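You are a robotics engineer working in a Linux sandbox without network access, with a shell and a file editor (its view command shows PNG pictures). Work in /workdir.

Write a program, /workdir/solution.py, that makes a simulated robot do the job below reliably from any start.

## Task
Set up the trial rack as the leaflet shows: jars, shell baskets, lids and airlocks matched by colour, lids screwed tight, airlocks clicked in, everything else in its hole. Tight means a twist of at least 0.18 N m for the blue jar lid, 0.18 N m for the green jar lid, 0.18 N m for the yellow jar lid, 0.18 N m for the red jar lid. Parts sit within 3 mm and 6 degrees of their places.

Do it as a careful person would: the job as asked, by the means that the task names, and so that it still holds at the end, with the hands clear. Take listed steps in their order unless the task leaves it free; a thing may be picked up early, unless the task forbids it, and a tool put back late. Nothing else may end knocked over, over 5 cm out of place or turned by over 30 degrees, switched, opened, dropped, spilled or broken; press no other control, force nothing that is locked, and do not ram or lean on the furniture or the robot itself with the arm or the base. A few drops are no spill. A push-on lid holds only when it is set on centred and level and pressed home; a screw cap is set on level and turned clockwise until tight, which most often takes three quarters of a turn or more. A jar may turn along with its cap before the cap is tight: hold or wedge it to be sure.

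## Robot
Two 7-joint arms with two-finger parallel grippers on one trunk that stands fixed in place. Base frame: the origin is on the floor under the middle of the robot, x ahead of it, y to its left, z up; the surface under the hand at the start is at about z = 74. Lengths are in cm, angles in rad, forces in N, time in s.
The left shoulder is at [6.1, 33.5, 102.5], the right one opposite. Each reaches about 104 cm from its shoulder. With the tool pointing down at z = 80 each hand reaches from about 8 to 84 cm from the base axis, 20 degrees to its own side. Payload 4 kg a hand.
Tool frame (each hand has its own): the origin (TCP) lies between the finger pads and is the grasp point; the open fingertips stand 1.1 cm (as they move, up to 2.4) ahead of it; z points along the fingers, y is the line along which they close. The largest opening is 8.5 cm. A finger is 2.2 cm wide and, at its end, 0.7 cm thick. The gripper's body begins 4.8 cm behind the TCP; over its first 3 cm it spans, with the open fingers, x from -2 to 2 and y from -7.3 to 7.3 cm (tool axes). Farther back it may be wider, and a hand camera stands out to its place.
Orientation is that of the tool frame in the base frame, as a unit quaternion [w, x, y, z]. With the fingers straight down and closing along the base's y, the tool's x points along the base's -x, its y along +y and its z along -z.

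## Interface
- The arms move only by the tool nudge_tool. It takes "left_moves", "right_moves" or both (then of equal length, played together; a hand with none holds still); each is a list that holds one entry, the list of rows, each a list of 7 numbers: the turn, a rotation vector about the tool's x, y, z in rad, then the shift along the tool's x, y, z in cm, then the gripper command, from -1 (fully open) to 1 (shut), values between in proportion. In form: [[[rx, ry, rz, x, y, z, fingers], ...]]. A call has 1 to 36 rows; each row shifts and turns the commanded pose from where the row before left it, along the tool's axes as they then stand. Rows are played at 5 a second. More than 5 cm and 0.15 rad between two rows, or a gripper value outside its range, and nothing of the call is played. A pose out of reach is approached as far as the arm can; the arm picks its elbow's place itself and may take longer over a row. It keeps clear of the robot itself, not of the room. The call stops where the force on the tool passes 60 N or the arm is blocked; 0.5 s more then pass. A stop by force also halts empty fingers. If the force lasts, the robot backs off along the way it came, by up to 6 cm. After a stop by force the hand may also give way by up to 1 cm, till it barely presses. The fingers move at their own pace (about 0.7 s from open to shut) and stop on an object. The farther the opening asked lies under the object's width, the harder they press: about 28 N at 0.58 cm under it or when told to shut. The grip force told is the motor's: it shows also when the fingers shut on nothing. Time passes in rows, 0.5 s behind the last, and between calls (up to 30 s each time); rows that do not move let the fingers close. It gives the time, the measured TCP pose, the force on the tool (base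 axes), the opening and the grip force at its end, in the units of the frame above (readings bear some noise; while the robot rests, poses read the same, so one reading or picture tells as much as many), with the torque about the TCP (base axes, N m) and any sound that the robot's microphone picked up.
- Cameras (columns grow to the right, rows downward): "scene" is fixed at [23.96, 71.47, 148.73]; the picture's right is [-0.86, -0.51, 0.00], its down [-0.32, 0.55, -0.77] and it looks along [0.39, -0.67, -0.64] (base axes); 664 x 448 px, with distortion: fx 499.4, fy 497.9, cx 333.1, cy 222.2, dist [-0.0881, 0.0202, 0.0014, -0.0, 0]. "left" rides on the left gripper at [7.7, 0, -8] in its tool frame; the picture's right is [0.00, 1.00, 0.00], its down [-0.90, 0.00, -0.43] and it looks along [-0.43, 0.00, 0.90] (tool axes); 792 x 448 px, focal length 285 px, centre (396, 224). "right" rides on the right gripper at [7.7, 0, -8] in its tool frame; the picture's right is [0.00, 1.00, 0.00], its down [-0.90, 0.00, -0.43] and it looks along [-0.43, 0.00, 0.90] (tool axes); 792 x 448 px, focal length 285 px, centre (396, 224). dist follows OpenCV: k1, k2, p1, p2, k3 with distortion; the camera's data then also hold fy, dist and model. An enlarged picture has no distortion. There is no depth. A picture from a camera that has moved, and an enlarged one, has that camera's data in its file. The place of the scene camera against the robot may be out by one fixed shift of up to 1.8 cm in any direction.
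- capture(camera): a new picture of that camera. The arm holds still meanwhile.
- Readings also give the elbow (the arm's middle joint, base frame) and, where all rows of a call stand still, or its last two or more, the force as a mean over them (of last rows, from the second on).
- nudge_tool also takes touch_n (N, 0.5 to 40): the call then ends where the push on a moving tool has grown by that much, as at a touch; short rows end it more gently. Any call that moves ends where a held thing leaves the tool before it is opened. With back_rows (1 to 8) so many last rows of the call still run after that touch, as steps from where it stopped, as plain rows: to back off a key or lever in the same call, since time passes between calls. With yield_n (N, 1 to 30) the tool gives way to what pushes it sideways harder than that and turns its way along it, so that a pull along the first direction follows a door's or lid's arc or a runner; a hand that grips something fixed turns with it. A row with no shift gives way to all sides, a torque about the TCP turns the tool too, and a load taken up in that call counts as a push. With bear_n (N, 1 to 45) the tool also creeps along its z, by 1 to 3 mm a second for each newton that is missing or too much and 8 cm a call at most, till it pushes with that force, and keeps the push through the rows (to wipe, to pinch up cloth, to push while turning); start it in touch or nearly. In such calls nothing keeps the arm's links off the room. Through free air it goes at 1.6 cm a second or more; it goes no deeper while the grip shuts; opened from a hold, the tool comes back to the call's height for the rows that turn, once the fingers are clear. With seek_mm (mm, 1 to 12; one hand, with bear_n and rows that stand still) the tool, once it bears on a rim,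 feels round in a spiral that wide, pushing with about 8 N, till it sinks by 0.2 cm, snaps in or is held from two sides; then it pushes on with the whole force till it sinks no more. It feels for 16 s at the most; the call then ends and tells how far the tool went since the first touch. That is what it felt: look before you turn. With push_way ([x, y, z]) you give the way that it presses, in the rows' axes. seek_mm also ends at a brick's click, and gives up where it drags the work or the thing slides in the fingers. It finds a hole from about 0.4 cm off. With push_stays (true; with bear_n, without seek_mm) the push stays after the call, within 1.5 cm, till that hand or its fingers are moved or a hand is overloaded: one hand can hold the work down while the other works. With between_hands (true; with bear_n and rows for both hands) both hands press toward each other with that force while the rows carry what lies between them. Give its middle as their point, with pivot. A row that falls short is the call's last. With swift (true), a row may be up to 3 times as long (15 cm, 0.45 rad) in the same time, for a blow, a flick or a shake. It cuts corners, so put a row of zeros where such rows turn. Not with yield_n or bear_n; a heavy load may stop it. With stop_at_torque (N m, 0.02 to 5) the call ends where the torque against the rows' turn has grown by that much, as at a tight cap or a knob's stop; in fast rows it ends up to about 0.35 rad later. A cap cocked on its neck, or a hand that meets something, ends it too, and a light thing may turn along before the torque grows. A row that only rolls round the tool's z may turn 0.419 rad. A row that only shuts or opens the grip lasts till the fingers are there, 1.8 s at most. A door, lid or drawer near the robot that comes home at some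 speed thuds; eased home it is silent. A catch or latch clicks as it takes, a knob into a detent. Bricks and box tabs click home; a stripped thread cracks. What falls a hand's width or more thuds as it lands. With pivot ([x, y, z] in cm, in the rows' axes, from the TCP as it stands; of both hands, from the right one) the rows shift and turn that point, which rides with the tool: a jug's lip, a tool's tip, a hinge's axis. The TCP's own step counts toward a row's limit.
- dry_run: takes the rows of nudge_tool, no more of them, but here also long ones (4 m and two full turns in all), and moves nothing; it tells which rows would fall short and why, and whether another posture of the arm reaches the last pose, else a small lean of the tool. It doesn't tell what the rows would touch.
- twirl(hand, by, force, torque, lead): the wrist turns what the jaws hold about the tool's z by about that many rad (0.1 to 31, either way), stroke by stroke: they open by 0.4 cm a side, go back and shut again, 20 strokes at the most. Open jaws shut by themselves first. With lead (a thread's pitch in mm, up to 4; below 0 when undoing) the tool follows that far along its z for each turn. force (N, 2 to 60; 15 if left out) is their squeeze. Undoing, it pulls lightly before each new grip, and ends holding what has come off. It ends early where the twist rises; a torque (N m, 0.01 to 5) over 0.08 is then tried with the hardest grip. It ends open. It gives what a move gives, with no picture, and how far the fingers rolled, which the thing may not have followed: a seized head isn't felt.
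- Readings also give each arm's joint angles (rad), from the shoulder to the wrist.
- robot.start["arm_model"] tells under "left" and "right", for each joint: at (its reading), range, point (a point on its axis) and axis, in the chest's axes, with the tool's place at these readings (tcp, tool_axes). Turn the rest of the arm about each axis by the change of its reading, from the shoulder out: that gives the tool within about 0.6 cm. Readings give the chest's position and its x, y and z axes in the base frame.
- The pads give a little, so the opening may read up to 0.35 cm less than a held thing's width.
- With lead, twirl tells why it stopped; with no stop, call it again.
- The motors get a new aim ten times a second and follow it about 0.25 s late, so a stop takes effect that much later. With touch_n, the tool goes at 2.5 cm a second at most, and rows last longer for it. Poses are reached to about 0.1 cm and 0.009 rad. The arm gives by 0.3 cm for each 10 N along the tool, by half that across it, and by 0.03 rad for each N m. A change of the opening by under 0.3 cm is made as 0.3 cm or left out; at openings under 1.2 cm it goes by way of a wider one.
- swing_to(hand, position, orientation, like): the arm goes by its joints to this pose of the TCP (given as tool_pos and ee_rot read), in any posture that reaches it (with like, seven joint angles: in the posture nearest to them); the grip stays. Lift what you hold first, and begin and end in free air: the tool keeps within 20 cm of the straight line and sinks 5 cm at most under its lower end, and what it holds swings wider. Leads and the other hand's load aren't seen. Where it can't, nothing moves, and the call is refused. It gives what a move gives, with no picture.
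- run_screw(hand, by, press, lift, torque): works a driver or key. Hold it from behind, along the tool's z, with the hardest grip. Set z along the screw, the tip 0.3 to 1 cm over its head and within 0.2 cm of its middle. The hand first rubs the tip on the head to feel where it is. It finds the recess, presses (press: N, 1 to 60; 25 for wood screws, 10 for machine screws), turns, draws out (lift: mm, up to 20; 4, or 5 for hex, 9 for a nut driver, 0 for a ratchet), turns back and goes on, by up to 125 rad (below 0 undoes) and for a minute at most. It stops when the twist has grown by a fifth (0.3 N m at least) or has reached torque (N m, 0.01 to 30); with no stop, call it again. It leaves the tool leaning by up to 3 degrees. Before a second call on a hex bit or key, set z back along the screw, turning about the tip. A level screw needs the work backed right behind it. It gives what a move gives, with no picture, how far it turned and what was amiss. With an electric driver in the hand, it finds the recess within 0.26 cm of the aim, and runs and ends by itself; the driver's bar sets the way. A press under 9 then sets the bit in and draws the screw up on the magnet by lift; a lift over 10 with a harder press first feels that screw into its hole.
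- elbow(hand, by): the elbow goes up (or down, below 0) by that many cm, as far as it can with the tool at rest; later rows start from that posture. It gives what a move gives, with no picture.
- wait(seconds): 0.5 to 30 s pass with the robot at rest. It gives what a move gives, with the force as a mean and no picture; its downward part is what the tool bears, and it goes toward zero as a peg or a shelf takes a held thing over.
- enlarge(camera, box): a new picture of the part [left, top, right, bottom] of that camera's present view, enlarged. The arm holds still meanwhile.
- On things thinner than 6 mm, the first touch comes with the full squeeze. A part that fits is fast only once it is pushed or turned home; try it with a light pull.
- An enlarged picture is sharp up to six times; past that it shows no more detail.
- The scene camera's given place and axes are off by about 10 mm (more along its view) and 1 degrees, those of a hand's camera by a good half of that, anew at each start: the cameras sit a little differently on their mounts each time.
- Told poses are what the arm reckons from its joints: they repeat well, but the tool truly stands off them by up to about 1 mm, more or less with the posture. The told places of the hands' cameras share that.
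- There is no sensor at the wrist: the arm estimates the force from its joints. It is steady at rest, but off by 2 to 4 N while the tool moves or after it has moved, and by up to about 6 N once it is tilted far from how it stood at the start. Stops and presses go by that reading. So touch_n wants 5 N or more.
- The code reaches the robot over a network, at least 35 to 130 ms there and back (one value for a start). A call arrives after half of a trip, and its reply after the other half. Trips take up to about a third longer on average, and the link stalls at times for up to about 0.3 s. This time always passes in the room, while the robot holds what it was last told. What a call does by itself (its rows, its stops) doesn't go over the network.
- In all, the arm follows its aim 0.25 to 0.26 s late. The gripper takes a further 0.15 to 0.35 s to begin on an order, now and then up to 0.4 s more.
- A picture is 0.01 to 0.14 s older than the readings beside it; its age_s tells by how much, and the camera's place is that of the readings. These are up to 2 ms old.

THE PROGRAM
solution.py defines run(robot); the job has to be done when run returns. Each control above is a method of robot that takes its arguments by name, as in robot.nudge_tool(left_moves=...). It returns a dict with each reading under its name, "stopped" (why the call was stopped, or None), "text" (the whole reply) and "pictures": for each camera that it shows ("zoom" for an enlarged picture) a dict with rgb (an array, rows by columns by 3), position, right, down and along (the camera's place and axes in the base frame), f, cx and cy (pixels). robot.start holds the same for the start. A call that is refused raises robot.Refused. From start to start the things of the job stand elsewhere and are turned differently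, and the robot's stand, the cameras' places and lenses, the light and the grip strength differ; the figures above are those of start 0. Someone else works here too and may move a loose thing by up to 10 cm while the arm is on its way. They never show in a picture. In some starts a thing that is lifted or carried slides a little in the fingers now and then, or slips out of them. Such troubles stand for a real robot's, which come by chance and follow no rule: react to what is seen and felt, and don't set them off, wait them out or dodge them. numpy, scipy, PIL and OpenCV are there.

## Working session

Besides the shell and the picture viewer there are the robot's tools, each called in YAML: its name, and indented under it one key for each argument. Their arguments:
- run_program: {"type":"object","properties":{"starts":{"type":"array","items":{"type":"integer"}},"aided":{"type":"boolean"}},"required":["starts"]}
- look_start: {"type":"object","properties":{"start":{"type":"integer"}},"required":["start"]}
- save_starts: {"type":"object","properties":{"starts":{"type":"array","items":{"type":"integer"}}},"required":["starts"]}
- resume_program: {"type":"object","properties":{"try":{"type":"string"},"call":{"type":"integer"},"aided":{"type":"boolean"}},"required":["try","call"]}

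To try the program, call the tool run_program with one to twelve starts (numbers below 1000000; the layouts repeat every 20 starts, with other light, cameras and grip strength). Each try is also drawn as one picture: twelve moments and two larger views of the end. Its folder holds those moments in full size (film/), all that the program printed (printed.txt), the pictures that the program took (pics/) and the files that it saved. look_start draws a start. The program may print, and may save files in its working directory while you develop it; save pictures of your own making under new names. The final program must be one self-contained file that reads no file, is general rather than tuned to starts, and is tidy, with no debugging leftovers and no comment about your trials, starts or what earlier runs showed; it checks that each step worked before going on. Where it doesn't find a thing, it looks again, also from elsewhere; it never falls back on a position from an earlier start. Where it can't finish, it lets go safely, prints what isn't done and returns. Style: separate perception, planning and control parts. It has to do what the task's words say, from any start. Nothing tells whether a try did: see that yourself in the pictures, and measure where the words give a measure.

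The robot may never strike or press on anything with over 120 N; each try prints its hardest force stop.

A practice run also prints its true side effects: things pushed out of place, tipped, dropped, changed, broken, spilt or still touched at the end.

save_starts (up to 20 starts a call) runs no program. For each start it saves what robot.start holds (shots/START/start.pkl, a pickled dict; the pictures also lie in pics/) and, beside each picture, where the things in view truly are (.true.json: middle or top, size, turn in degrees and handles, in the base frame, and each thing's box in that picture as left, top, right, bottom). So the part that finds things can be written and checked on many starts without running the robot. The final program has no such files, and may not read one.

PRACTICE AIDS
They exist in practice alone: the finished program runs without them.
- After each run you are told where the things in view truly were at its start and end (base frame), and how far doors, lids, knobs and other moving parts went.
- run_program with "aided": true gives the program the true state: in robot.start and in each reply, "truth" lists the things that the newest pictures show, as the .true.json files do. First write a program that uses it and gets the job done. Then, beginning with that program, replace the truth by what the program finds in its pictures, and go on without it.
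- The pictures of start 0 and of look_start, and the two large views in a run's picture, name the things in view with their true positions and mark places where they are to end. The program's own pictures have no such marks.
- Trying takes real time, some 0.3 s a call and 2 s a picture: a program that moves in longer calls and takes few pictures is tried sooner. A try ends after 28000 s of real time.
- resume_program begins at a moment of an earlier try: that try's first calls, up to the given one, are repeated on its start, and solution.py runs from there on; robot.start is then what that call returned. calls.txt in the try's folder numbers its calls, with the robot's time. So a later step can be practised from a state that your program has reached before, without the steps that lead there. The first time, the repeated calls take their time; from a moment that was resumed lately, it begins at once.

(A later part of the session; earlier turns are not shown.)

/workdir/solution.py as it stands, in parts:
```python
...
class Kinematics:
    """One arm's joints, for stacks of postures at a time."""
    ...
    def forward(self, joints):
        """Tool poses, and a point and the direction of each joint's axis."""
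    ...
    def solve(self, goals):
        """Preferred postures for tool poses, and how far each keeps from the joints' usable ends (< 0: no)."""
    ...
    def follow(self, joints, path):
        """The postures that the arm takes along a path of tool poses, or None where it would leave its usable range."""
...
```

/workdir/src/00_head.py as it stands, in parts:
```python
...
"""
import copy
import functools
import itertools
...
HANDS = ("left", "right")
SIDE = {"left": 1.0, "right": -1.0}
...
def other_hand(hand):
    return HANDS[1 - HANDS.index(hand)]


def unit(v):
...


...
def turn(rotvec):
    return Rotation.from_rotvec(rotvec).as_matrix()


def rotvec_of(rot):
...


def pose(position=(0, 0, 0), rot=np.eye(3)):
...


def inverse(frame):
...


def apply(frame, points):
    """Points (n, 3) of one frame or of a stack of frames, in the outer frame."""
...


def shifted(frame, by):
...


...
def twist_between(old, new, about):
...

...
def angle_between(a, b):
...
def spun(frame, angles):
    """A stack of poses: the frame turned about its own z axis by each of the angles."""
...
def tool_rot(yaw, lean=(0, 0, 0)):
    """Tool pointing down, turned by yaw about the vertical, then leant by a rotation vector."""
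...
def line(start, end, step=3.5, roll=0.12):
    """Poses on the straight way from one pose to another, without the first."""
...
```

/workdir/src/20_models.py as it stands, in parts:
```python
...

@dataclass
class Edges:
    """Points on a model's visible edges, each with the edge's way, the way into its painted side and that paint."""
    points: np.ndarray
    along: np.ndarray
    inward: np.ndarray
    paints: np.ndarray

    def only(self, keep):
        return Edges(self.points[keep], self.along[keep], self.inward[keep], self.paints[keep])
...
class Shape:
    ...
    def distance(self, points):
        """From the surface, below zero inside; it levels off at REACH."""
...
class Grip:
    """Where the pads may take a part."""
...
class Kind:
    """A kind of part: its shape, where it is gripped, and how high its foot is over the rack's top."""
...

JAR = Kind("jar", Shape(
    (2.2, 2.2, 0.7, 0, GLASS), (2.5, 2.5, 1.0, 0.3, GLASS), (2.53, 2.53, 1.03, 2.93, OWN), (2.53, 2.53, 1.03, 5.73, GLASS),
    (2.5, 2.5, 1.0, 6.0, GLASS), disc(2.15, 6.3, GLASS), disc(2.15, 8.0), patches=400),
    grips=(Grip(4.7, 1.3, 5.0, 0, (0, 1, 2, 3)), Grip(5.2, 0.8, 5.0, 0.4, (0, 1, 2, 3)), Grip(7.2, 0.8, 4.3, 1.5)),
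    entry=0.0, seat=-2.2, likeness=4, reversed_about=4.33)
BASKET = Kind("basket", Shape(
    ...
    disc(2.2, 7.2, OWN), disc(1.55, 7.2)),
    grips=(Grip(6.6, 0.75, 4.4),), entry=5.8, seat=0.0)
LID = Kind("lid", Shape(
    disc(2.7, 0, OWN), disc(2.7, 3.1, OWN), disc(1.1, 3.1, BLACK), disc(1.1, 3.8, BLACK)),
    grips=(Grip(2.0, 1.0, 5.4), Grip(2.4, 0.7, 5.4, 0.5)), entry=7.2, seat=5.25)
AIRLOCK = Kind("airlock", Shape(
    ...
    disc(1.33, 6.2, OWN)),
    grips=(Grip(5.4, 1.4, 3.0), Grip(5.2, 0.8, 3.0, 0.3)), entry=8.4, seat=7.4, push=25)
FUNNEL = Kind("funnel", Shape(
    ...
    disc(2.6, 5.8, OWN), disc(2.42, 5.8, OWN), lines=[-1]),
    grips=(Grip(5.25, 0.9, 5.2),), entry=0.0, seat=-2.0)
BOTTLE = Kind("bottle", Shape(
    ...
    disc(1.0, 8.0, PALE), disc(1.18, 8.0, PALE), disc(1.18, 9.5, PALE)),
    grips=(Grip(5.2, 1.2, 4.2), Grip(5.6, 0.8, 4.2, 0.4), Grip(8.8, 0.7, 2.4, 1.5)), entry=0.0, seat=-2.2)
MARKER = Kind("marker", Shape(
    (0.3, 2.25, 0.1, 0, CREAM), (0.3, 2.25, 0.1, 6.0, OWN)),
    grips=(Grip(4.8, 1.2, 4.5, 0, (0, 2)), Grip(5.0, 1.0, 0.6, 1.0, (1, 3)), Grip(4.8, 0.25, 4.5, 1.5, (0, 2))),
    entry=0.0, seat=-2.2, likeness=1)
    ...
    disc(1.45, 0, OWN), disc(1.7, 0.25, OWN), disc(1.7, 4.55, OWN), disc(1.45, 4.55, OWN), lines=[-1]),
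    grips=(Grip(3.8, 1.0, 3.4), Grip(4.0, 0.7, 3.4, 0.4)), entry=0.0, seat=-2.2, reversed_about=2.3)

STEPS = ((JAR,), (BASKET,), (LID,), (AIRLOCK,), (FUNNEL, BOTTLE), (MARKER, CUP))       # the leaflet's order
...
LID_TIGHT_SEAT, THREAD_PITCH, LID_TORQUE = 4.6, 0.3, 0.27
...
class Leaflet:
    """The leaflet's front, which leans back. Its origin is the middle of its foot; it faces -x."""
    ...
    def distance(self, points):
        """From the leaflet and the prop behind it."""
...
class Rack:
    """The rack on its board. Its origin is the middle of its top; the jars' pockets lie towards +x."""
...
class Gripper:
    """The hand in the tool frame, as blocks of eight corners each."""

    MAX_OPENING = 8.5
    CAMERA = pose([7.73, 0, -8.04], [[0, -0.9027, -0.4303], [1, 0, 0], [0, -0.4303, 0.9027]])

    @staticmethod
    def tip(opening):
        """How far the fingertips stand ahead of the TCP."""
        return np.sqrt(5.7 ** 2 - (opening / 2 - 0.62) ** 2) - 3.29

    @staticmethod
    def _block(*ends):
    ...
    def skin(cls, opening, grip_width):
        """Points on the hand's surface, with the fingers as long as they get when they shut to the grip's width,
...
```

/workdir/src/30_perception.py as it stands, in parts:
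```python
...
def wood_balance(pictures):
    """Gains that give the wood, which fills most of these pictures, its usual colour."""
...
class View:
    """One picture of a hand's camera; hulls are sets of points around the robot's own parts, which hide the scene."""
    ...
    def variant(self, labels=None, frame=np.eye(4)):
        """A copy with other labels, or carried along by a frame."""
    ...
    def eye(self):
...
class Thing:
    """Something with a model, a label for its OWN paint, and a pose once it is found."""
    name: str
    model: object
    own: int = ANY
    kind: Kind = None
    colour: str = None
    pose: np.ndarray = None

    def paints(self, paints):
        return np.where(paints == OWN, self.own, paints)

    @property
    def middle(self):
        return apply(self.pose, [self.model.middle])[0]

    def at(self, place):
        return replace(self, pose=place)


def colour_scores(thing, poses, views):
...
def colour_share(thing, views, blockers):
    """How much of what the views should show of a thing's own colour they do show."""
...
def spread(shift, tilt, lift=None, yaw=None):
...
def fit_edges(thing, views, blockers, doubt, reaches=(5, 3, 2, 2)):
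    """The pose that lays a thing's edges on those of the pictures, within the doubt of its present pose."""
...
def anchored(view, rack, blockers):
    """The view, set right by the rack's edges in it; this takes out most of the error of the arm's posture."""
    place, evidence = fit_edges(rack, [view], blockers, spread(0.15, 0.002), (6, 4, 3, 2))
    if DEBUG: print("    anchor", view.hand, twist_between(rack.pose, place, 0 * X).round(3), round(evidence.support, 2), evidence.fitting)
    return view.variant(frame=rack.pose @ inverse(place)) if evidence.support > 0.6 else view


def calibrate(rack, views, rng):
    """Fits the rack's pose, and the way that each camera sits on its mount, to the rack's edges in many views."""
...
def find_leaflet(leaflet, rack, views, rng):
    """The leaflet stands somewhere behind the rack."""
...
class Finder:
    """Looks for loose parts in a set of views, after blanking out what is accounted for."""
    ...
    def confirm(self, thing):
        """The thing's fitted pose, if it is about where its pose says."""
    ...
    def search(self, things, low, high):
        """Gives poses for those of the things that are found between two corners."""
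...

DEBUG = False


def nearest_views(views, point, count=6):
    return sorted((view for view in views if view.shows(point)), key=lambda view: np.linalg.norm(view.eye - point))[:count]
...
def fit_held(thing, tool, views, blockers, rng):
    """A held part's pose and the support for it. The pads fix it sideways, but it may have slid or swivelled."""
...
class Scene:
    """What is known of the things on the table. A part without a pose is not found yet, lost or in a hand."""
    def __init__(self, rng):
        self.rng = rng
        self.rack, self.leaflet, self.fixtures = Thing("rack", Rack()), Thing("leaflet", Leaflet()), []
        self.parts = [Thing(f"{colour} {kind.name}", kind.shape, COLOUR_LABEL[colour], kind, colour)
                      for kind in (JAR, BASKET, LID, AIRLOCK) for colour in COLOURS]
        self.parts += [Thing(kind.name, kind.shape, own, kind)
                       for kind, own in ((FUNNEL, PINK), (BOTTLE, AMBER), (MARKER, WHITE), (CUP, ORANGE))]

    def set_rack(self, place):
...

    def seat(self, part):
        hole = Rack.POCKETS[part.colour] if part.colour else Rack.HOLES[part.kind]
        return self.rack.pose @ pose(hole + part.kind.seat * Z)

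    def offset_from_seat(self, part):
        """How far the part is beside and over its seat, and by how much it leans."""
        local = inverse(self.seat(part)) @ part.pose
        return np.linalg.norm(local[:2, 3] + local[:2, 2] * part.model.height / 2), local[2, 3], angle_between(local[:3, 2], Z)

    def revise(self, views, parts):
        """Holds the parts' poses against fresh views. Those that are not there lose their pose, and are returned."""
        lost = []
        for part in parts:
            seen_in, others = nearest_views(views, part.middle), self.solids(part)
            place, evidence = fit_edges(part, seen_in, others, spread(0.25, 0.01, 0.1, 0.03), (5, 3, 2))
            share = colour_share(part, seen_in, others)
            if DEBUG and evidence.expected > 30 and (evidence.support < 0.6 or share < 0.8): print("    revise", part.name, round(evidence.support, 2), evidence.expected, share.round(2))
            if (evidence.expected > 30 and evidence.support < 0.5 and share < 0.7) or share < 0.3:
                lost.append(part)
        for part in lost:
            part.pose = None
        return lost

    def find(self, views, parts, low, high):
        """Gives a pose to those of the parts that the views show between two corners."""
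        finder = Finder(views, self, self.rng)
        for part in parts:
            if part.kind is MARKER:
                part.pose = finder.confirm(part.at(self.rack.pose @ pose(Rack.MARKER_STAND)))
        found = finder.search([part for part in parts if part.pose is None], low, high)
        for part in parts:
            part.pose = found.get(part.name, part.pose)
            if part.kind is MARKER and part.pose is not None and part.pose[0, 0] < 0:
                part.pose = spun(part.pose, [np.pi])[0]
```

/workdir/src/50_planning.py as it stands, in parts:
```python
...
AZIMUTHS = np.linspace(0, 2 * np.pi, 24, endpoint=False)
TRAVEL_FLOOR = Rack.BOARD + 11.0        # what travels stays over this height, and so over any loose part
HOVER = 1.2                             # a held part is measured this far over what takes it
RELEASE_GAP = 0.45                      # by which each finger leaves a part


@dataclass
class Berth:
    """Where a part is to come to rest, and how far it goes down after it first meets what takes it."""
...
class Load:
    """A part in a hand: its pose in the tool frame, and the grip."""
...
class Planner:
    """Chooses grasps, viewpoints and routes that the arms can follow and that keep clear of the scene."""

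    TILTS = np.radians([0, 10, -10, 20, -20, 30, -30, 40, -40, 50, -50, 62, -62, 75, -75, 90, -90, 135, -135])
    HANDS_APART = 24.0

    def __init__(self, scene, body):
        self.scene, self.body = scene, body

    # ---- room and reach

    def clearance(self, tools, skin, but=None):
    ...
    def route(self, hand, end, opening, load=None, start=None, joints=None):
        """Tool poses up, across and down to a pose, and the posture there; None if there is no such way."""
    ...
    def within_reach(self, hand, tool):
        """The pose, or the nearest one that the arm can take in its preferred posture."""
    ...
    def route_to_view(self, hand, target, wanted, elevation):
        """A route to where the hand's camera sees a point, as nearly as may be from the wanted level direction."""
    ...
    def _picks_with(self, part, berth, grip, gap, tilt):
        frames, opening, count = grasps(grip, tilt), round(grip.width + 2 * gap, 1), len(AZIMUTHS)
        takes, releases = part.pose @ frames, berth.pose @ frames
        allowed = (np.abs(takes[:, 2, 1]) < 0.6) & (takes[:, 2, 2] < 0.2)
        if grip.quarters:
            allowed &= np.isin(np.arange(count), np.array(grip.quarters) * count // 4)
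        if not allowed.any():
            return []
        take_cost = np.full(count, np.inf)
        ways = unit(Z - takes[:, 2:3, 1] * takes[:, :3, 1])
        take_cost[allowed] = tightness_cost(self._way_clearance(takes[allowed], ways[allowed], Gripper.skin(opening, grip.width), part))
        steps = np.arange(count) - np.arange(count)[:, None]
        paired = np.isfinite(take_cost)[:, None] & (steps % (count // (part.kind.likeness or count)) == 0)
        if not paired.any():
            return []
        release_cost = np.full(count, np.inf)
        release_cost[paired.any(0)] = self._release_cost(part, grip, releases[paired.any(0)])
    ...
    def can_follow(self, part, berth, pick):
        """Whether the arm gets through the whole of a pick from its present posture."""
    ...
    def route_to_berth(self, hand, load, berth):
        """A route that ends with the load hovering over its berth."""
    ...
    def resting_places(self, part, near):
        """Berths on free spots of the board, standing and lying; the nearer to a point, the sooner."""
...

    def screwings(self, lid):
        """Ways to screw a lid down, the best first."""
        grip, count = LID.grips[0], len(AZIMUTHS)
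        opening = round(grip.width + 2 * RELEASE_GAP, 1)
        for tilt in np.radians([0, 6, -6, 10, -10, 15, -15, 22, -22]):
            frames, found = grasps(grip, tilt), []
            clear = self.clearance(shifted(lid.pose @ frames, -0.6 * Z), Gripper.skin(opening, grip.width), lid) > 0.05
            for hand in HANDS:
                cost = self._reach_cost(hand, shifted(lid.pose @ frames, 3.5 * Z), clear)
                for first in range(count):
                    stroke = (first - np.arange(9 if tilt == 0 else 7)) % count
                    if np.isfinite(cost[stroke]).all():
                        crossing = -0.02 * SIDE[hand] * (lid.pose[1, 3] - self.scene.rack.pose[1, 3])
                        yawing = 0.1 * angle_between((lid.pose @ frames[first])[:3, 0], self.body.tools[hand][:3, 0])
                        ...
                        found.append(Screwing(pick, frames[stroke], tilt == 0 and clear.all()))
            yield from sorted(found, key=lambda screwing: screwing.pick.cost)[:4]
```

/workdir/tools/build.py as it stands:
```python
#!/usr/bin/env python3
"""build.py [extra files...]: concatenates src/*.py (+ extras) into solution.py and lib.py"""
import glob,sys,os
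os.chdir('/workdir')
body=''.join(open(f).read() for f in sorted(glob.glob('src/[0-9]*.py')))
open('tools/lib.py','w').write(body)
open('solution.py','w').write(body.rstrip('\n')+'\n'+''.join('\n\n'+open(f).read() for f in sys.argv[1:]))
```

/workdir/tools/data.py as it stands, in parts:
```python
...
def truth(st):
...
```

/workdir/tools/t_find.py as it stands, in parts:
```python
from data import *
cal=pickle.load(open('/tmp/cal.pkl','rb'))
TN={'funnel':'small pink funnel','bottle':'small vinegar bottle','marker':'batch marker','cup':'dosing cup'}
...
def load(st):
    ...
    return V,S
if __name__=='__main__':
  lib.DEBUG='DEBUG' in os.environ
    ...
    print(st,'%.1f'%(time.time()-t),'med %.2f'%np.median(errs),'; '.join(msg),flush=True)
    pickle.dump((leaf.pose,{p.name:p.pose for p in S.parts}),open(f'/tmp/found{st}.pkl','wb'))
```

```bash
cd /workdir/tools && cat > /tmp/a.py <<'EOF'
import sys; sys.path.insert(0,'/workdir/tools')
from data import *
names=Counter()
for st in range(20,40):
    T=truth(st); names.update(T.keys())
print(names)
T=truth(20)
for n,t in T.items():
    if 'rack' in n or 'leaf' in n or 'cloth' in n or 'lid' in n: print(t)
for st in range(20):
    s=pickle.load(open(f'/workdir/shots/{st}/start.pkl','rb'))
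    print(st,s['left_tool_pos'],s['right_tool_pos'],np.round(s['left_joint angles'],1),np.round(s['right_joint angles'],1), s['left_ee_rot'])
EOF
python3 /tmp/a.py; ls ../runs/010_start0/pics | head -30; cat ../runs/010_start0/pics/$(ls ../runs/010_start0/pics | grep zoom.json | head -1)
```

```text
Counter({'blue trial jar': 20, 'blue shell basket': 20, 'green trial jar': 20, 'green shell basket': 20, 'yellow trial jar': 20, 'yellow shell basket': 20, 'red trial jar': 20, 'red shell basket': 20, 'small vinegar bottle': 20, 'small pink funnel': 20, 'dosing cup': 20, 'batch marker': 20, 'blue jar lid': 20, 'blue airlock': 20, 'green jar lid': 20, 'green airlock': 20, 'yellow jar lid': 5, 'yellow airlock': 2, 'red jar lid': 1})
{'name': 'blue jar lid', 'centre': [41.9, 26.0, 76.8], 'size': [5.4, 5.4, 3.8], 'yaw': 57.0, 'tilt': 0, 'foot_top_z': [74.9, 78.7]}
{'name': 'green jar lid', 'centre': [45.7, -24.9, 76.8], 'size': [5.4, 5.4, 3.8], 'yaw': -173.0, 'tilt': 0, 'foot_top_z': [74.9, 78.7]}
0 [53.72, 8.12, 99.86] [43.31, -32.87, 107.67] [ 0.2  0.6 -0.5  1.2  0.3  1.4  2.4] [ 2.1 -0.6  1.4  1.6  0.6  1.6  2.5] [-0.001, -0.002, 1.0, 0.0]
1 [52.26, 14.98, 99.81] [50.35, -20.42, 103.61] [ 0.   0.6 -0.6  1.4  0.3  1.3  2.5] [-0.3  0.5 -1.   1.4  0.4  1.4  2.5] [0.001, 0.0, 1.0, -0.001]
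2 [53.92, 6.99, 109.79] [51.1, -39.52, 103.31] [ 0.3  0.6 -0.4  0.9  0.2  1.7  2.5] [ 0.5  0.5  1.1  1.5 -0.5  1.4 -2.6] [0.001, -0.002, 1.0, 0.0]
3 [48.34, 24.8, 104.72] [42.78, -16.91, 106.13] [-0.2  0.4 -0.5  1.5  0.2  1.4  2.8] [-0.2  0.3 -0.8  1.5  0.2  1.4  2.5] [0.0, 0.0, 1.0, 0.0]
4 [40.36, 22.05, 110.25] [49.77, -21.77, 100.62] [-0.7  0.5 -1.5  1.5  0.5  1.6  2.3] [-0.4  0.6 -1.   1.5  0.5  1.3  2.5] [0.0, -0.001, 1.0, 0.0]
5 [52.99, 11.8, 100.36] [49.28, -43.23, 103.56] [ 0.1  0.6 -0.6  1.3  0.3  1.4  2.5] [ 0.4  0.5  1.1  1.5 -0.4  1.4 -2.5] [-0.001, -0.002, 1.0, 0.0]
6 [53.1, 11.89, 102.55] [52.18, -24.21, 102.11] [ 0.1  0.6 -0.6  1.2  0.3  1.4  2.5] [-0.4  0.6 -0.9  1.4  0.4  1.4  2.6] [0.002, -0.001, 1.0, 0.0]
7 [37.42, 3.97, 102.65] [56.45, -34.18, 99.61] [ 0.4  0.3 -0.4  1.5  0.2  1.3  2.3] [ 0.5  0.6  0.9  1.4 -0.5  1.4 -2.7] [0.0, 0.0, 1.0, 0.0]
8 [46.36, 28.4, 108.01] [44.1, -12.95, 105.26] [-0.7  0.4 -1.2  1.5  0.4  1.5  2.6] [ 0.   0.4 -0.7  1.5  0.2  1.4  2.4] [0.001, -0.001, 1.0, -0.001]
9 [43.21, 15.76, 107.09] [47.89, -25.88, 104.84] [-0.1  0.3 -0.7  1.5  0.2  1.4  2.5] [-0.6  0.6 -1.3  1.5  0.6  1.5  2.4] [0.0, -0.001, 1.0, 0.0]
10 [40.86, 21.27, 109.82] [43.08, -16.12, 108.45] [-0.6  0.5 -1.5  1.5  0.5  1.6  2.3] [-0.1  0.3 -0.8  1.5  0.2  1.5  2.5] [0.0, -0.001, 1.0, 0.001]
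11 [44.15, 12.84, 107.2] [46.51, -28.05, 104.17] [ 0.1  0.3 -0.5  1.4  0.2  1.4  2.5] [-0.7  0.6 -1.4  1.6  0.6  1.5  2.4] [0.0, -0.001, 1.0, 0.0]
12 [46.59, 27.97, 104.34] [44.47, -11.73, 108.69] [-0.6  0.5 -1.2  1.5  0.4  1.4  2.6] [ 0.1  0.4 -0.6  1.3  0.2  1.5  2.5] [0.0, 0.001, 1.0, 0.001]
13 [49.24, 22.96, 103.37] [42.45, -17.79, 107.29] [-0.1  0.4 -0.5  1.5  0.2  1.3  2.8] [-0.2  0.3 -0.8  1.5  0.2  1.4  2.5] [-0.001, -0.001, 1.0, 0.0]
14 [42.83, 16.74, 106.68] [43.42, -15.1, 109.74] [ 0.   0.3 -0.5  1.5  0.1  1.4  2.6] [-0.   0.3 -0.7  1.4  0.2  1.5  2.5] [0.0, 0.0, 1.0, 0.0]
15 [44.88, 9.68, 105.61] [50.67, -35.86, 102.65] [ 0.3  0.4 -0.4  1.4  0.2  1.4  2.5] [ 0.6  0.5  1.1  1.5 -0.5  1.4 -2.6] [-0.001, -0.001, 1.0, 0.001]
16 [37.49, 3.16, 102.31] [46.34, -28.37, 102.24] [ 0.7  0.3 -0.1  1.5  0.   1.3  2.4] [-0.7  0.7 -1.5  1.6  0.7  1.5  2.3] [0.0, 0.0, 1.0, 0.0]
17 [50.98, 18.73, 102.61] [42.59, -17.29, 108.64] [-0.2  0.5 -0.8  1.4  0.4  1.4  2.5] [-0.2  0.3 -0.8  1.5  0.2  1.5  2.5] [0.001, -0.001, 1.0, -0.001]
18 [43.46, 15.01, 109.04] [46.6, -28.0, 105.02] [-0.1  0.3 -0.8  1.4  0.2  1.5  2.5] [-0.7  0.6 -1.4  1.5  0.6  1.5  2.4] [0.0, -0.001, 1.0, 0.0]
19 [43.82, 13.92, 109.7] [47.52, -35.09, 102.98] [-0.   0.3 -0.7  1.4  0.2  1.5  2.5] [ 0.8  0.5  1.2  1.6 -0.4  1.4 -2.6] [0.001, 0.0, 1.0, -0.001]
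000_left.json
000_left.png
000_right.json
000_right.png
000_scene.json
000_scene.png
004_left.json
004_left.png
005_right.json
005_right.png
007_left.json
007_left.png
008_right.json
008_right.png
011_left.json
011_left.png
012_right.json
012_right.png
014_left.json
014_left.png
015_right.json
015_right.png
018_left.json
018_left.png
019_right.json
019_right.png
026_zoom.json
026_zoom.png
028_zoom.json
028_zoom.png
{"position": [44.99, 19.54, 101.02], "right": [1.0, 0.0028, -0.0004], "down": [0.0004, 0.0005, 1.0], "along": [0.0028, -1.0, 0.0005], "f": 456.6, "cx": 396.0, "cy": 182.4, "age_s": 0.023}
```

```bash
cd /workdir && python3 - <<'EOF'
import re
def sub(f,a,b,n=1):
    s=open(f).read(); assert s.count(a)>=1,(f,a); open(f,'w').write(s.replace(a,b) if n==0 else s.replace(a,b,n))
# ---- models: grips for parts that stand on their heads
m='src/20_models.py'
sub(m,'''    grips=(Grip(4.7, 1.3, 5.0, 0, (0, 1, 2, 3)), Grip(5.2, 0.8, 5.0, 0.4, (0, 1, 2, 3)), Grip(7.2, 0.8, 4.3, 1.5)),
''','''    grips=(Grip(4.7, 1.3, 5.0, 0, FLATS), Grip(5.2, 0.8, 5.0, 0.4, FLATS), Grip(7.2, 0.8, 4.3, 1.5), Grip(2.5, 1.0, 5.0, 3, FLATS)),
''')
sub(m,'JAR = Kind(','FLATS = (0, 1, 2, 3)\nJAR = Kind(')
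sub(m,'grips=(Grip(6.6, 0.75, 4.4),), entry','grips=(Grip(6.6, 0.75, 4.4), Grip(2.6, 1.0, 3.4, 3)), entry')
sub(m,'grips=(Grip(2.0, 1.0, 5.4), Grip(2.4, 0.7, 5.4, 0.5)), entry','grips=(Grip(2.0, 1.0, 5.4), Grip(2.4, 0.7, 5.4, 0.5), Grip(1.2, 0.8, 5.4, 3)), entry')
sub(m,'grips=(Grip(5.4, 1.4, 3.0), Grip(5.2, 0.8, 3.0, 0.3)), entry','grips=(Grip(5.4, 1.4, 3.0), Grip(5.2, 0.8, 3.0, 0.3), Grip(3.2, 0.8, 2.8, 3)), entry')
sub(m,'grips=(Grip(5.25, 0.9, 5.2),), entry','grips=(Grip(5.25, 0.9, 5.2), Grip(5.25, 0.3, 5.2, 2.5), Grip(1.0, 0.6, 1.1, 3)), entry')
sub(m,'Grip(8.8, 0.7, 2.4, 1.5)), entry','Grip(8.8, 0.7, 2.4, 1.5), Grip(2.5, 1.0, 4.2, 3)),\n    entry')
sub(m,'grips=(Grip(3.8, 1.0, 3.4), Grip(4.0, 0.7, 3.4, 0.4)), entry','grips=(Grip(3.8, 1.0, 3.4), Grip(4.0, 0.7, 3.4, 0.4), Grip(1.6, 0.8, 3.4, 3)),\n    entry')
# ---- perception: no debugging lines
p='src/30_perception.py'
s=open(p).read()
s=''.join(l for l in s.splitlines(True) if 'if DEBUG' not in l).replace('DEBUG = False\n\n\n','')
open(p,'w').write(s)
sub(p,'''    def seat(self, part):
        hole = Rack.POCKETS[part.colour] if part.colour else Rack.HOLES[part.kind]
        return self.rack.pose @ pose(hole + part.kind.seat * Z)

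    def offset_from_seat(self, part):
        """How far the part is beside and over its seat, and by how much it leans."""
        local = inverse(self.seat(part)) @ part.pose
        return np.linalg.norm(local[:2, 3] + local[:2, 2] * part.model.height / 2), local[2, 3], angle_between(local[:3, 2], Z)
''','''    def seat(self, part):
        """The pose in which a part belongs. Where it goes on another part, it follows that one's play in the pocket."""
        hole = Rack.POCKETS[part.colour] if part.colour else Rack.HOLES[part.kind]
        seat, below = self.rack.pose @ pose(hole + part.kind.seat * Z), self.below(part)
        if below and self.is_seated(below):
            seat[:2, 3] = (seat[:2, 3] + 2 * below.middle[:2]) / 3
        return seat

    def height_over_seat(self, part):
        """For a part that stands upright in line with its seat; otherwise infinite."""
        if part.pose is None:
            return np.inf
        local = inverse(self.seat(part)) @ part.pose
        in_line = np.linalg.norm(apply(local, [part.model.middle])[0, :2]) < 0.3 and angle_between(local[:3, 2], Z) < 0.09
        return local[2, 3] if in_line else np.inf

    def is_seated(self, part):
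        return -0.9 < self.height_over_seat(part) < 0.22

    def is_engaged(self, part):
        """Whether a part has gone into or onto what takes it, be it all the way or not."""
        return -0.9 < self.height_over_seat(part) < part.kind.entry - part.kind.seat - 0.15

    def refit(self, part, views, doubt):
        """Makes a part's pose fit fresh views; it loses its pose if they don't bear it out."""
        others = self.solids(part)
        place, evidence = fit_edges(part, views, others, doubt, (8, 5, 3, 2, 2))
        part.pose = place if evidence.support > 0.6 and colour_share(part.at(place), views, others) > 0.6 else None
        return part.pose is not None
''')
# ---- planning
q='src/50_planning.py'
sub(q,'HOVER = 1.2  ','HOVER = 2.0  ')
sub(q,'''RELEASE_GAP = 0.45                      # by which each finger leaves a part
''','''RELEASE_GAP = 0.45                      # by which each finger leaves a part
IDLE_OPENING = 1.4
PARKS = {hand: pose([38, 48 * SIDE[hand], 106], tool_rot(2.0 * SIDE[hand])) for hand in HANDS}
''')
sub(q,'''    pose: np.ndarray
    lead_in: float = 0
''','''    pose: np.ndarray
    lead_in: float = 0
    push: float = 0

    def correction(self, held):
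        """The least motion that takes a part from its pose into the berth."""
        local = (inverse(self.pose) @ held.pose)[:3, :3]
        yaw = rotvec_of(turn(swing(local[:, 2], Z)) @ local)[2]
        if held.kind.likeness:
            pitch = 2 * np.pi / held.kind.likeness
            yaw = round(yaw / pitch) * pitch
        return spun(self.pose, [yaw])[0] @ inverse(held.pose)
''')
sub(q,'''@dataclass
class Screwing:''','''@dataclass
class Move:
    part: Thing
    pick: Pick
    berth: Berth


@dataclass
class Screwing:''')
sub(q,'75, -75, 90, -90, 135, -135])','75, -75, 90, -90, 105, -105, 120, -120, 135, -135])')
sub(q,'''        if not allowed.any():
            return []
        take_cost''','''        points, spare = Gripper.skin(grip.width, grip.width)
        if not allowed.any() or part.model.distance(apply(frames[0], points[spare > 0])).min() < 0.2:
            return []
        take_cost''')
sub(q,'''    def screwings(self, lid):''','''    def berth(self, part):
        return Berth(self.scene.seat(part), part.kind.entry - part.kind.seat, part.kind.push)

    def best_move(self, part, berth, limit=np.inf):
        picks = itertools.islice(self.picks(part, berth, limit), 15)
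        return next((Move(part, pick, berth) for pick in picks if self.can_follow(part, berth, pick)), None)

    def detour(self, part):
        """A move to a resting place, if possible to one from which the part can go on to its seat."""
        best, best_cost = None, np.inf
        for rest in self.resting_places(part, part.middle):
            move = self.best_move(part, rest, best_cost)
            if move:
                onward = self.best_move(part.at(rest.pose), self.berth(part), min(best_cost - move.pick.cost, 20))
                cost = move.pick.cost + (onward.pick.cost if onward else 20)
                if cost < best_cost:
                    best, best_cost = move, cost
        return best

    def next_move(self, parts):
        """The easiest move of one of the parts to its seat; else one to a resting place, of a part or of its neighbour."""
        best = None
        for part in parts:
            best = self.best_move(part, self.berth(part), best.pick.cost if best else 7) or best
            if best and best.pick.cost < 1:
                break
        neighbours = [other for other in self.scene.located() if other not in parts and not self.scene.is_engaged(other)
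                      and any(np.linalg.norm(other.middle - part.middle) < 9 for part in parts)]
        return best or next(filter(None, map(self.detour, parts + neighbours)), None)

    def screwings(self, lid):''')
sub(q,'''            yield from sorted(found, key=lambda screwing: screwing.pick.cost)[:4]''','''            for screwing in sorted(found, key=lambda screwing: screwing.pick.cost)[:4]:
                coming = self.route(screwing.pick.hand, screwing.pick.hover(lid), opening)
                if coming and self.body.arms[screwing.pick.hand].follow(coming[1], lid.pose @ screwing.stroke) is not None:
                    yield screwing''')
EOF
cat > src/60_control.py <<'EOF'

# ======================================================================================================
# Control
# ======================================================================================================

class Mishap(Exception):
    """A step did not go as planned."""


class Body:
    """The arms and their cameras: turns tool poses into the robot's calls, and keeps the newest readings."""

    MAX_ROWS = 36
    PICTURE = np.array([792, 448])

    def __init__(self, robot):
        self.robot = robot
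        self.arms = {hand: Kinematics(hand, robot.start) for hand in HANDS}
        self.tools, self.joints, self.openings = {}, {}, {}
        self._note(robot.start)
        self.asked = dict(self.openings)

    def _note(self, reply):
        for hand in HANDS:
            rot = Rotation.from_quat(np.roll(reply[f"{hand}_ee_rot"], -1)).as_matrix()
            self.tools[hand] = pose(reply[f"{hand}_tool_pos"], rot)
            self.joints[hand], self.openings[hand] = np.array(reply[f"{hand}_joint angles"]), reply[f"{hand}_opening"]
        return reply

    def play(self, hand, path, opening=None, **manner):
        """Takes the tool through poses, one a row, unless the call is stopped. Gives the last reply."""
        self.asked[hand] = self.asked[hand] if opening is None else opening
        steps = inverse(np.concatenate([[self.tools[hand]], path[:-1]])) @ path
        fingers = np.clip(1 - 2 * self.asked[hand] / Gripper.MAX_OPENING, -1, 1)
        rows = np.c_[rotvec_of(steps[:, :3, :3]), steps[:, :3, 3], np.full(len(steps), fingers)]
        for batch in np.array_split(rows, 1 + (len(rows) - 1) // self.MAX_ROWS):
            reply = self._note(self.robot.nudge_tool(**{f"{hand}_moves": [batch.tolist()]}, **manner))
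            if reply["stopped"]:
                break
        return reply

    def travel(self, hand, path, opening=None, **manner):
        """Follows a path that should be free."""
        reply = self.play(hand, path, opening, **manner)
        if reply["stopped"] or np.linalg.norm((self.tools[hand] - path[-1])[:3, 3]) > 1.0:
            raise Mishap(f"the {hand} hand did not get through ({reply['stopped'] or 'it fell short'})")

    def line_to(self, hand, end, step=3.5):
        return line(self.tools[hand], end, step)

    def rise(self, hand, by):
        return self.play(hand, self.line_to(hand, shifted(self.tools[hand], by * Z), 2.0))

    def stay(self, hand, opening=None, rows=1, **manner):
        return self.play(hand, np.tile(self.tools[hand], (rows, 1, 1)), opening, **manner)

    def swing(self, hand, end):
        """Takes the arm by its joints to a pose, in its preferred posture."""
        quaternion = np.roll(Rotation.from_matrix(end[:3, :3]).as_quat(), 1)
        try:
            self._note(self.robot.swing_to(hand=hand, position=end[:3, 3].tolist(), orientation=quaternion.tolist(),
                                           like=self.arms[hand].solve(end)[0][0].tolist()))
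        except self.robot.Refused:
            self.play(hand, self.line_to(hand, end))

    def twirl(self, hand, by, torque):
        return self._note(self.robot.twirl(hand=hand, by=by, force=15, torque=torque, lead=float(np.copysign(10 * THREAD_PITCH, by))))

    def picture(self, hand, target=None):
        """All that a hand's camera sees, or an enlarged picture of what is around a point."""
        if target is None:
            return self.robot.capture(camera=hand)["pictures"][hand]
        local = apply(inverse(self.tools[hand] @ Gripper.CAMERA), [target])[0]
        half = self.PICTURE / 2 / np.clip(local[2] / Gripper.FOCAL / 0.045, 1.2, 5)
        centre = np.clip(local[:2] / local[2] * Gripper.FOCAL + self.PICTURE / 2, half, self.PICTURE - half)
        box = np.r_[centre - half, centre + half].round().astype(int).tolist()
        return self.robot.enlarge(camera=hand, box=box)["pictures"]["zoom"]

    def hulls(self, hand):
        """Sets of points around those parts of the robot that a hand's camera may see."""
        other = other_hand(hand)
        blocks = [apply(self.tools[each], Gripper.fingers(self.openings[each]).reshape(-1, 8, 3)) for each in HANDS]
        blocks.append(apply(self.tools[other], Gripper.body().reshape(-1, 8, 3)))
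        elbow, wrist = self.arms[other].forward(self.joints[other][None])[1][0, [3, 5]]
        blocks.append(np.linspace(elbow, wrist, 6)[:, None] + np.array(list(itertools.product((-4.5, 4.5), repeat=3))))
        return np.concatenate(blocks)

    def holds_something(self, hand):
        return self.asked[hand] == 0 and self.openings[hand] > 0.2


class Lookout:
    """Takes the cameras round the table, and keeps the scene up to date."""

    # Places of the left tool (x, y, yaw and pitch in degrees); the right one takes their mirror images.
    FIRST_LOOKS = ((47, 20, 10, 10), (58, 10, 10, 15), (36, 30, 20, 0))                    # in the base frame
    ROUNDS = (((-12, 18, 5, 0), (-1, 19, 10, 15), (-3, 40, 25, 5), (-18, 38, 60, -10), (-4, 28, 100, -25), (0, 20, 175, -10)),
              ((-20, 6, 20, 0), (-24, 28, 80, -5), (-12, 54, 70, 0), (4, 50, 40, 5), (8, 36, 150, -5), (2, 4, 90, 0)))

    def __init__(self, scene, body, planner):
        self.scene, self.body, self.planner = scene, body, planner
        self.balances, self.mounts = {}, {hand: np.eye(4) for hand in HANDS}

    def park(self, hand):
        """Takes an empty hand out of the way, and its arm into the preferred posture."""
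        found = self.planner.route(hand, PARKS[hand], max(self.body.asked[hand], IDLE_OPENING))
        if found:
            self.body.play(hand, found[0], IDLE_OPENING)
        if np.abs(self.body.joints[hand] - self.body.arms[hand].solve(PARKS[hand])[0][0]).max() > 0.45:
            self.body.rise(hand, max(PARKS[hand][2, 3] + 2 - self.body.tools[hand][2, 3], 0))
            self.body.swing(hand, PARKS[hand])

    def view(self, hand, target=None):
        view = View(hand, self.body.picture(hand, target), self.balances[hand], self.mounts[hand], self.body.hulls(hand))
        self.body.tools[hand] = view.tool
        return view

    def _tour(self, hand, origin, stations, balance=False):
        """Views from stations about a point; the first two may set the camera's colour balance."""
        shots = []
        for x, y, yaw, pitch in stations:
            rot = tool_rot(SIDE[hand] * np.radians(yaw)) @ turn(-np.radians(pitch) * Y)
            station = self.planner.within_reach(hand, pose(origin * [1, 1, 0] + [x, SIDE[hand] * y, 101], rot))
            found = self.planner.route(hand, station, IDLE_OPENING)
            if found:
                self.body.play(hand, found[0], IDLE_OPENING)
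            shots.append((self.body.picture(hand), self.body.hulls(hand)))
        self.park(hand)
        if balance:
            self.balances[hand] = wood_balance([picture["rgb"] for picture, _ in shots[:2]])
        return [View(hand, picture, self.balances[hand], self.mounts[hand], hulls) for picture, hulls in shots]

    def _round(self, stations, balance=False):
        return [view for hand in HANDS for view in self._tour(hand, self.scene.rack.pose[:3, 3], stations, balance)]

    def find_rack(self):
        """Finds the rack, and by it how the cameras sit. Gives the views that were taken of it."""
        scene, views = self.scene, []
        for station in self.FIRST_LOOKS:
            views += [view for hand in HANDS for view in self._tour(hand, np.zeros(3), [station], balance=not views)]
            rough = find_rack(scene.rack, views, scene.rng)
            if rough is not None:
                scene.set_rack(rough)
                near_views = self._round(self.ROUNDS[0], balance=True)
                place, mounts, sightings = calibrate(scene.rack, near_views, scene.rng)
                if sightings >= 2:
                    self.mounts = mounts
                    scene.set_place(place)
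                    return near_views
        return None

    def survey(self, views=None):
        """Checks what is known and searches for the rest; looks from other places too if something is still missing."""
        views = views or self._round(self.ROUNDS[0])
        self.scene.update(views)
        if not self.scene.is_complete():
            self.scene.update(views + self._round(self.ROUNDS[1]))

    def post(self, hand, target, beside):
        """Sends an idle hand to watch a point in line with the other hand's pads. Tells whether it got there."""
        across = beside[:3, 1] * np.copysign(1, beside[1, 1] * SIDE[hand] - 0.3 * beside[0, 1])
        path = self.planner.route_to_view(hand, target, unit(across - 0.3 * X), 0.7)
        if path is not None:
            self.body.travel(hand, path)
        return path is not None

    def close_views(self, hand, target, watched, blockers):
        """The working hand's view and, if the other hand watches, its enlarged view; both set right by the rack."""
        views = [self.view(hand)] + ([self.view(other_hand(hand), target)] if watched else [])
        return [anchored(view, self.scene.rack, blockers) for view in views]


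class Handler:
    """Takes up parts and sets them down, one hand at a time."""

    TOUCH, FIRM = 6.0, 14.0

    def __init__(self, scene, body, planner, lookout):
        self.scene, self.body, self.planner, self.lookout = scene, body, planner, lookout
        self.hand, self.load, self.watched = HANDS[0], None, False

    # ---- taking up

    def _reach(self, part, pick):
        """Brings the open fingers round a part, after a last look at it and at what stands near it."""
        body, hand = self.body, pick.hand
        self.hand, expected = hand, part.middle
        found = self.planner.route(hand, pick.hover(part), pick.opening)
        if not found:
            raise Mishap(f"there is no way to the {part.name}")
        body.travel(hand, found[0], pick.opening)
        view = self.lookout.view(hand)
        near = [other for other in self.scene.located() if other is not part and np.linalg.norm(other.middle - expected) < 20]
        lost = self.scene.revise([view], near)
        doubt = spread(0.3, 0.002, 0.03, 0.06) if part.pose[2, 2] > 0.999 else spread(0.3, 0.03, 0.1, 0.06)
        if not self.scene.refit(part, [view], doubt) or lost:
            raise Mishap(f"the {(lost + [part])[0].name} is not where it was")
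        hover = pick.hover(part)
        path = np.concatenate([body.line_to(hand, hover), line(hover, part.pose @ pick.grasp, 0.48)])
        body.travel(hand, path, touch_n=self.TOUCH + 2)

    def take(self, part, pick):
        self._reach(part, pick)
        self.body.stay(self.hand, 0)
        if abs(self.body.openings[self.hand] - pick.grip.width + 0.1) > 0.35:
            self.body.stay(self.hand, pick.opening)
            part.pose = None
            raise Mishap(f"the fingers did not get hold of the {part.name}")
        self.load, part.pose = Load(part, inverse(pick.grasp), pick.grip), None

    # ---- setting down

    def _carry(self, path, **manner):
        self.body.travel(self.hand, path, **manner)
        self._check_hold()

    def _check_hold(self):
        if not self.body.holds_something(self.hand):
            raise Mishap(f"the {self.load.part.name} slipped out of the fingers")

    def _bring(self, berth):
        """Carries the load over a berth; where it has to fit in there, the other hand comes to watch."""
        self.dismiss_watcher()
        path = self.planner.route_to_berth(self.hand, self.load, berth)
        if path is None:
            raise Mishap(f"there is no way to set the {self.load.part.name} down")
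        self._carry(path)
        if berth.lead_in:
            tool = self.body.tools[self.hand]
            self.watched = self.lookout.post(other_hand(self.hand), self.load.at(tool).pose[:3, 3], tool)

    def _measure(self):
        """Looks how the load sits in the fingers, and gives it at its true pose."""
        self._check_hold()
        held, solids = self.load.at(self.body.tools[self.hand]), self.scene.solids()
        own, *others = self.lookout.close_views(self.hand, held.pose[:3, 3], self.watched, solids + [held])
        place, support = fit_held(self.load.at(own.tool), own.tool, [own.variant(own.all_labels), *others], solids, self.scene.rng)
        if support > 0.5:
            self.load.pose = inverse(own.tool) @ place
        return self.load.at(own.tool)

    def _line_up(self, berth):
        """Sets the load exactly over its berth, and gives the tool's pose that will seat it."""
        for _ in range(5):
            goal = berth.correction(self._measure()) @ self.body.tools[self.hand]
            over = shifted(goal, (berth.lead_in + HOVER) * Z)
            error = twist_between(self.body.tools[self.hand], over, 0 * X)
            size = max(np.linalg.norm(error[:2]), abs(error[2]) / 2, 8 * np.linalg.norm(error[3:]))
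            if size > 1.5:
                self._bring(berth)
                continue
            self._carry(self.body.line_to(self.hand, over))
            if size < 0.35:
                return goal
        raise Mishap(f"the {self.load.part.name} could not be lined up")

    def _push(self, goal, force):
        """Goes down till the push has grown by a force; gives how far the tool then is over its goal."""
        beyond = shifted(goal, -(0.4 + 0.04 * force) * Z)
        self.body.play(self.hand, self.body.line_to(self.hand, beyond, 0.3), touch_n=force)
        self._check_hold()
        return self.body.tools[self.hand][2, 3] - goal[2, 3]

    def _lower(self, goal, berth, feel):
        """Lowers the load; tells whether it went in. It may feel round for the hole where it meets the rim."""
        gap = self._push(goal, self.TOUCH)
        if not berth.lead_in:
            return gap < 1.0
        if feel and gap > berth.lead_in - 0.3:
            down = self.body.tools[self.hand][:3, :3].T @ -Z
            self.body.stay(self.hand, rows=2, bear_n=self.TOUCH + 3, seek_mm=4, push_way=down.tolist())
            gap = self.body.tools[self.hand][2, 3] - goal[2, 3]
            goal = shifted(self.body.tools[self.hand], -gap * Z)
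            gap = self._push(goal, self.TOUCH)
        if berth.push and gap < berth.lead_in + 0.4:
            gap = self._push(goal, berth.push)
        elif 0.2 < gap < berth.lead_in - 0.4:
            gap = self._push(goal, self.FIRM)
        return -0.5 < gap < max(0.4, berth.lead_in - 1.0)

    def _let_go(self, berth):
        """Opens the fingers, lifts them off and looks whether the part has stayed."""
        part, grip = self.load.part, self.load.grip
        part.pose, self.load = self.load.at(self.body.tools[self.hand]).pose, None
        self.body.stay(self.hand, grip.width + 2 * RELEASE_GAP)
        part.pose = berth.correction(part) @ part.pose
        self._leave(part)

    def _leave(self, part):
        top = apply(part.pose, part.model.skin)[:, 2].max()
        self.body.rise(self.hand, top + 5.0 - self.body.tools[self.hand][2, 3])
        views = self.lookout.close_views(self.hand, part.middle, self.watched, self.scene.solids())
        if not self.scene.refit(part, views, spread(0.2, 0.03, 0.3, 0.05)):
            raise Mishap(f"the {part.name} did not stay where it was put")

    def place(self, berth):
        self._bring(berth)
        for attempt in range(4):
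            goal = self._line_up(berth)
            if self._lower(goal, berth, feel=attempt >= 1):
                return self._let_go(berth)
            self._carry(self.body.line_to(self.hand, shifted(goal, (berth.lead_in + HOVER) * Z), 1.5))
        raise Mishap(f"the {self.load.part.name} did not go in")

    def press_home(self, part, pick):
        """Grips a part that is in line with its seat but too high, and pushes it down."""
        berth = self.planner.berth(part)
        gap = self.scene.height_over_seat(part)
        self.take(part, pick)
        self._push(shifted(self.body.tools[self.hand], -gap * Z), max(berth.push + 5, self.FIRM))
        self._let_go(berth)

    # ---- screwing

    def _twirl(self):
        for _ in range(3):
            if "torque asked for" in self.body.twirl(self.hand, 12, LID_TORQUE)["text"]:
                return True
        return False

    def _stroke(self, lid, screwing):
        """Turns the lid stroke by stroke with a leaning tool, till the twist rises."""
        body, hand = self.body, self.hand
        for _ in range(12):
            frames = lid.pose @ screwing.stroke
            frames = shifted(frames, -np.outer(np.arange(len(frames)), Z) * THREAD_PITCH / len(AZIMUTHS))
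            body.stay(hand, 0)
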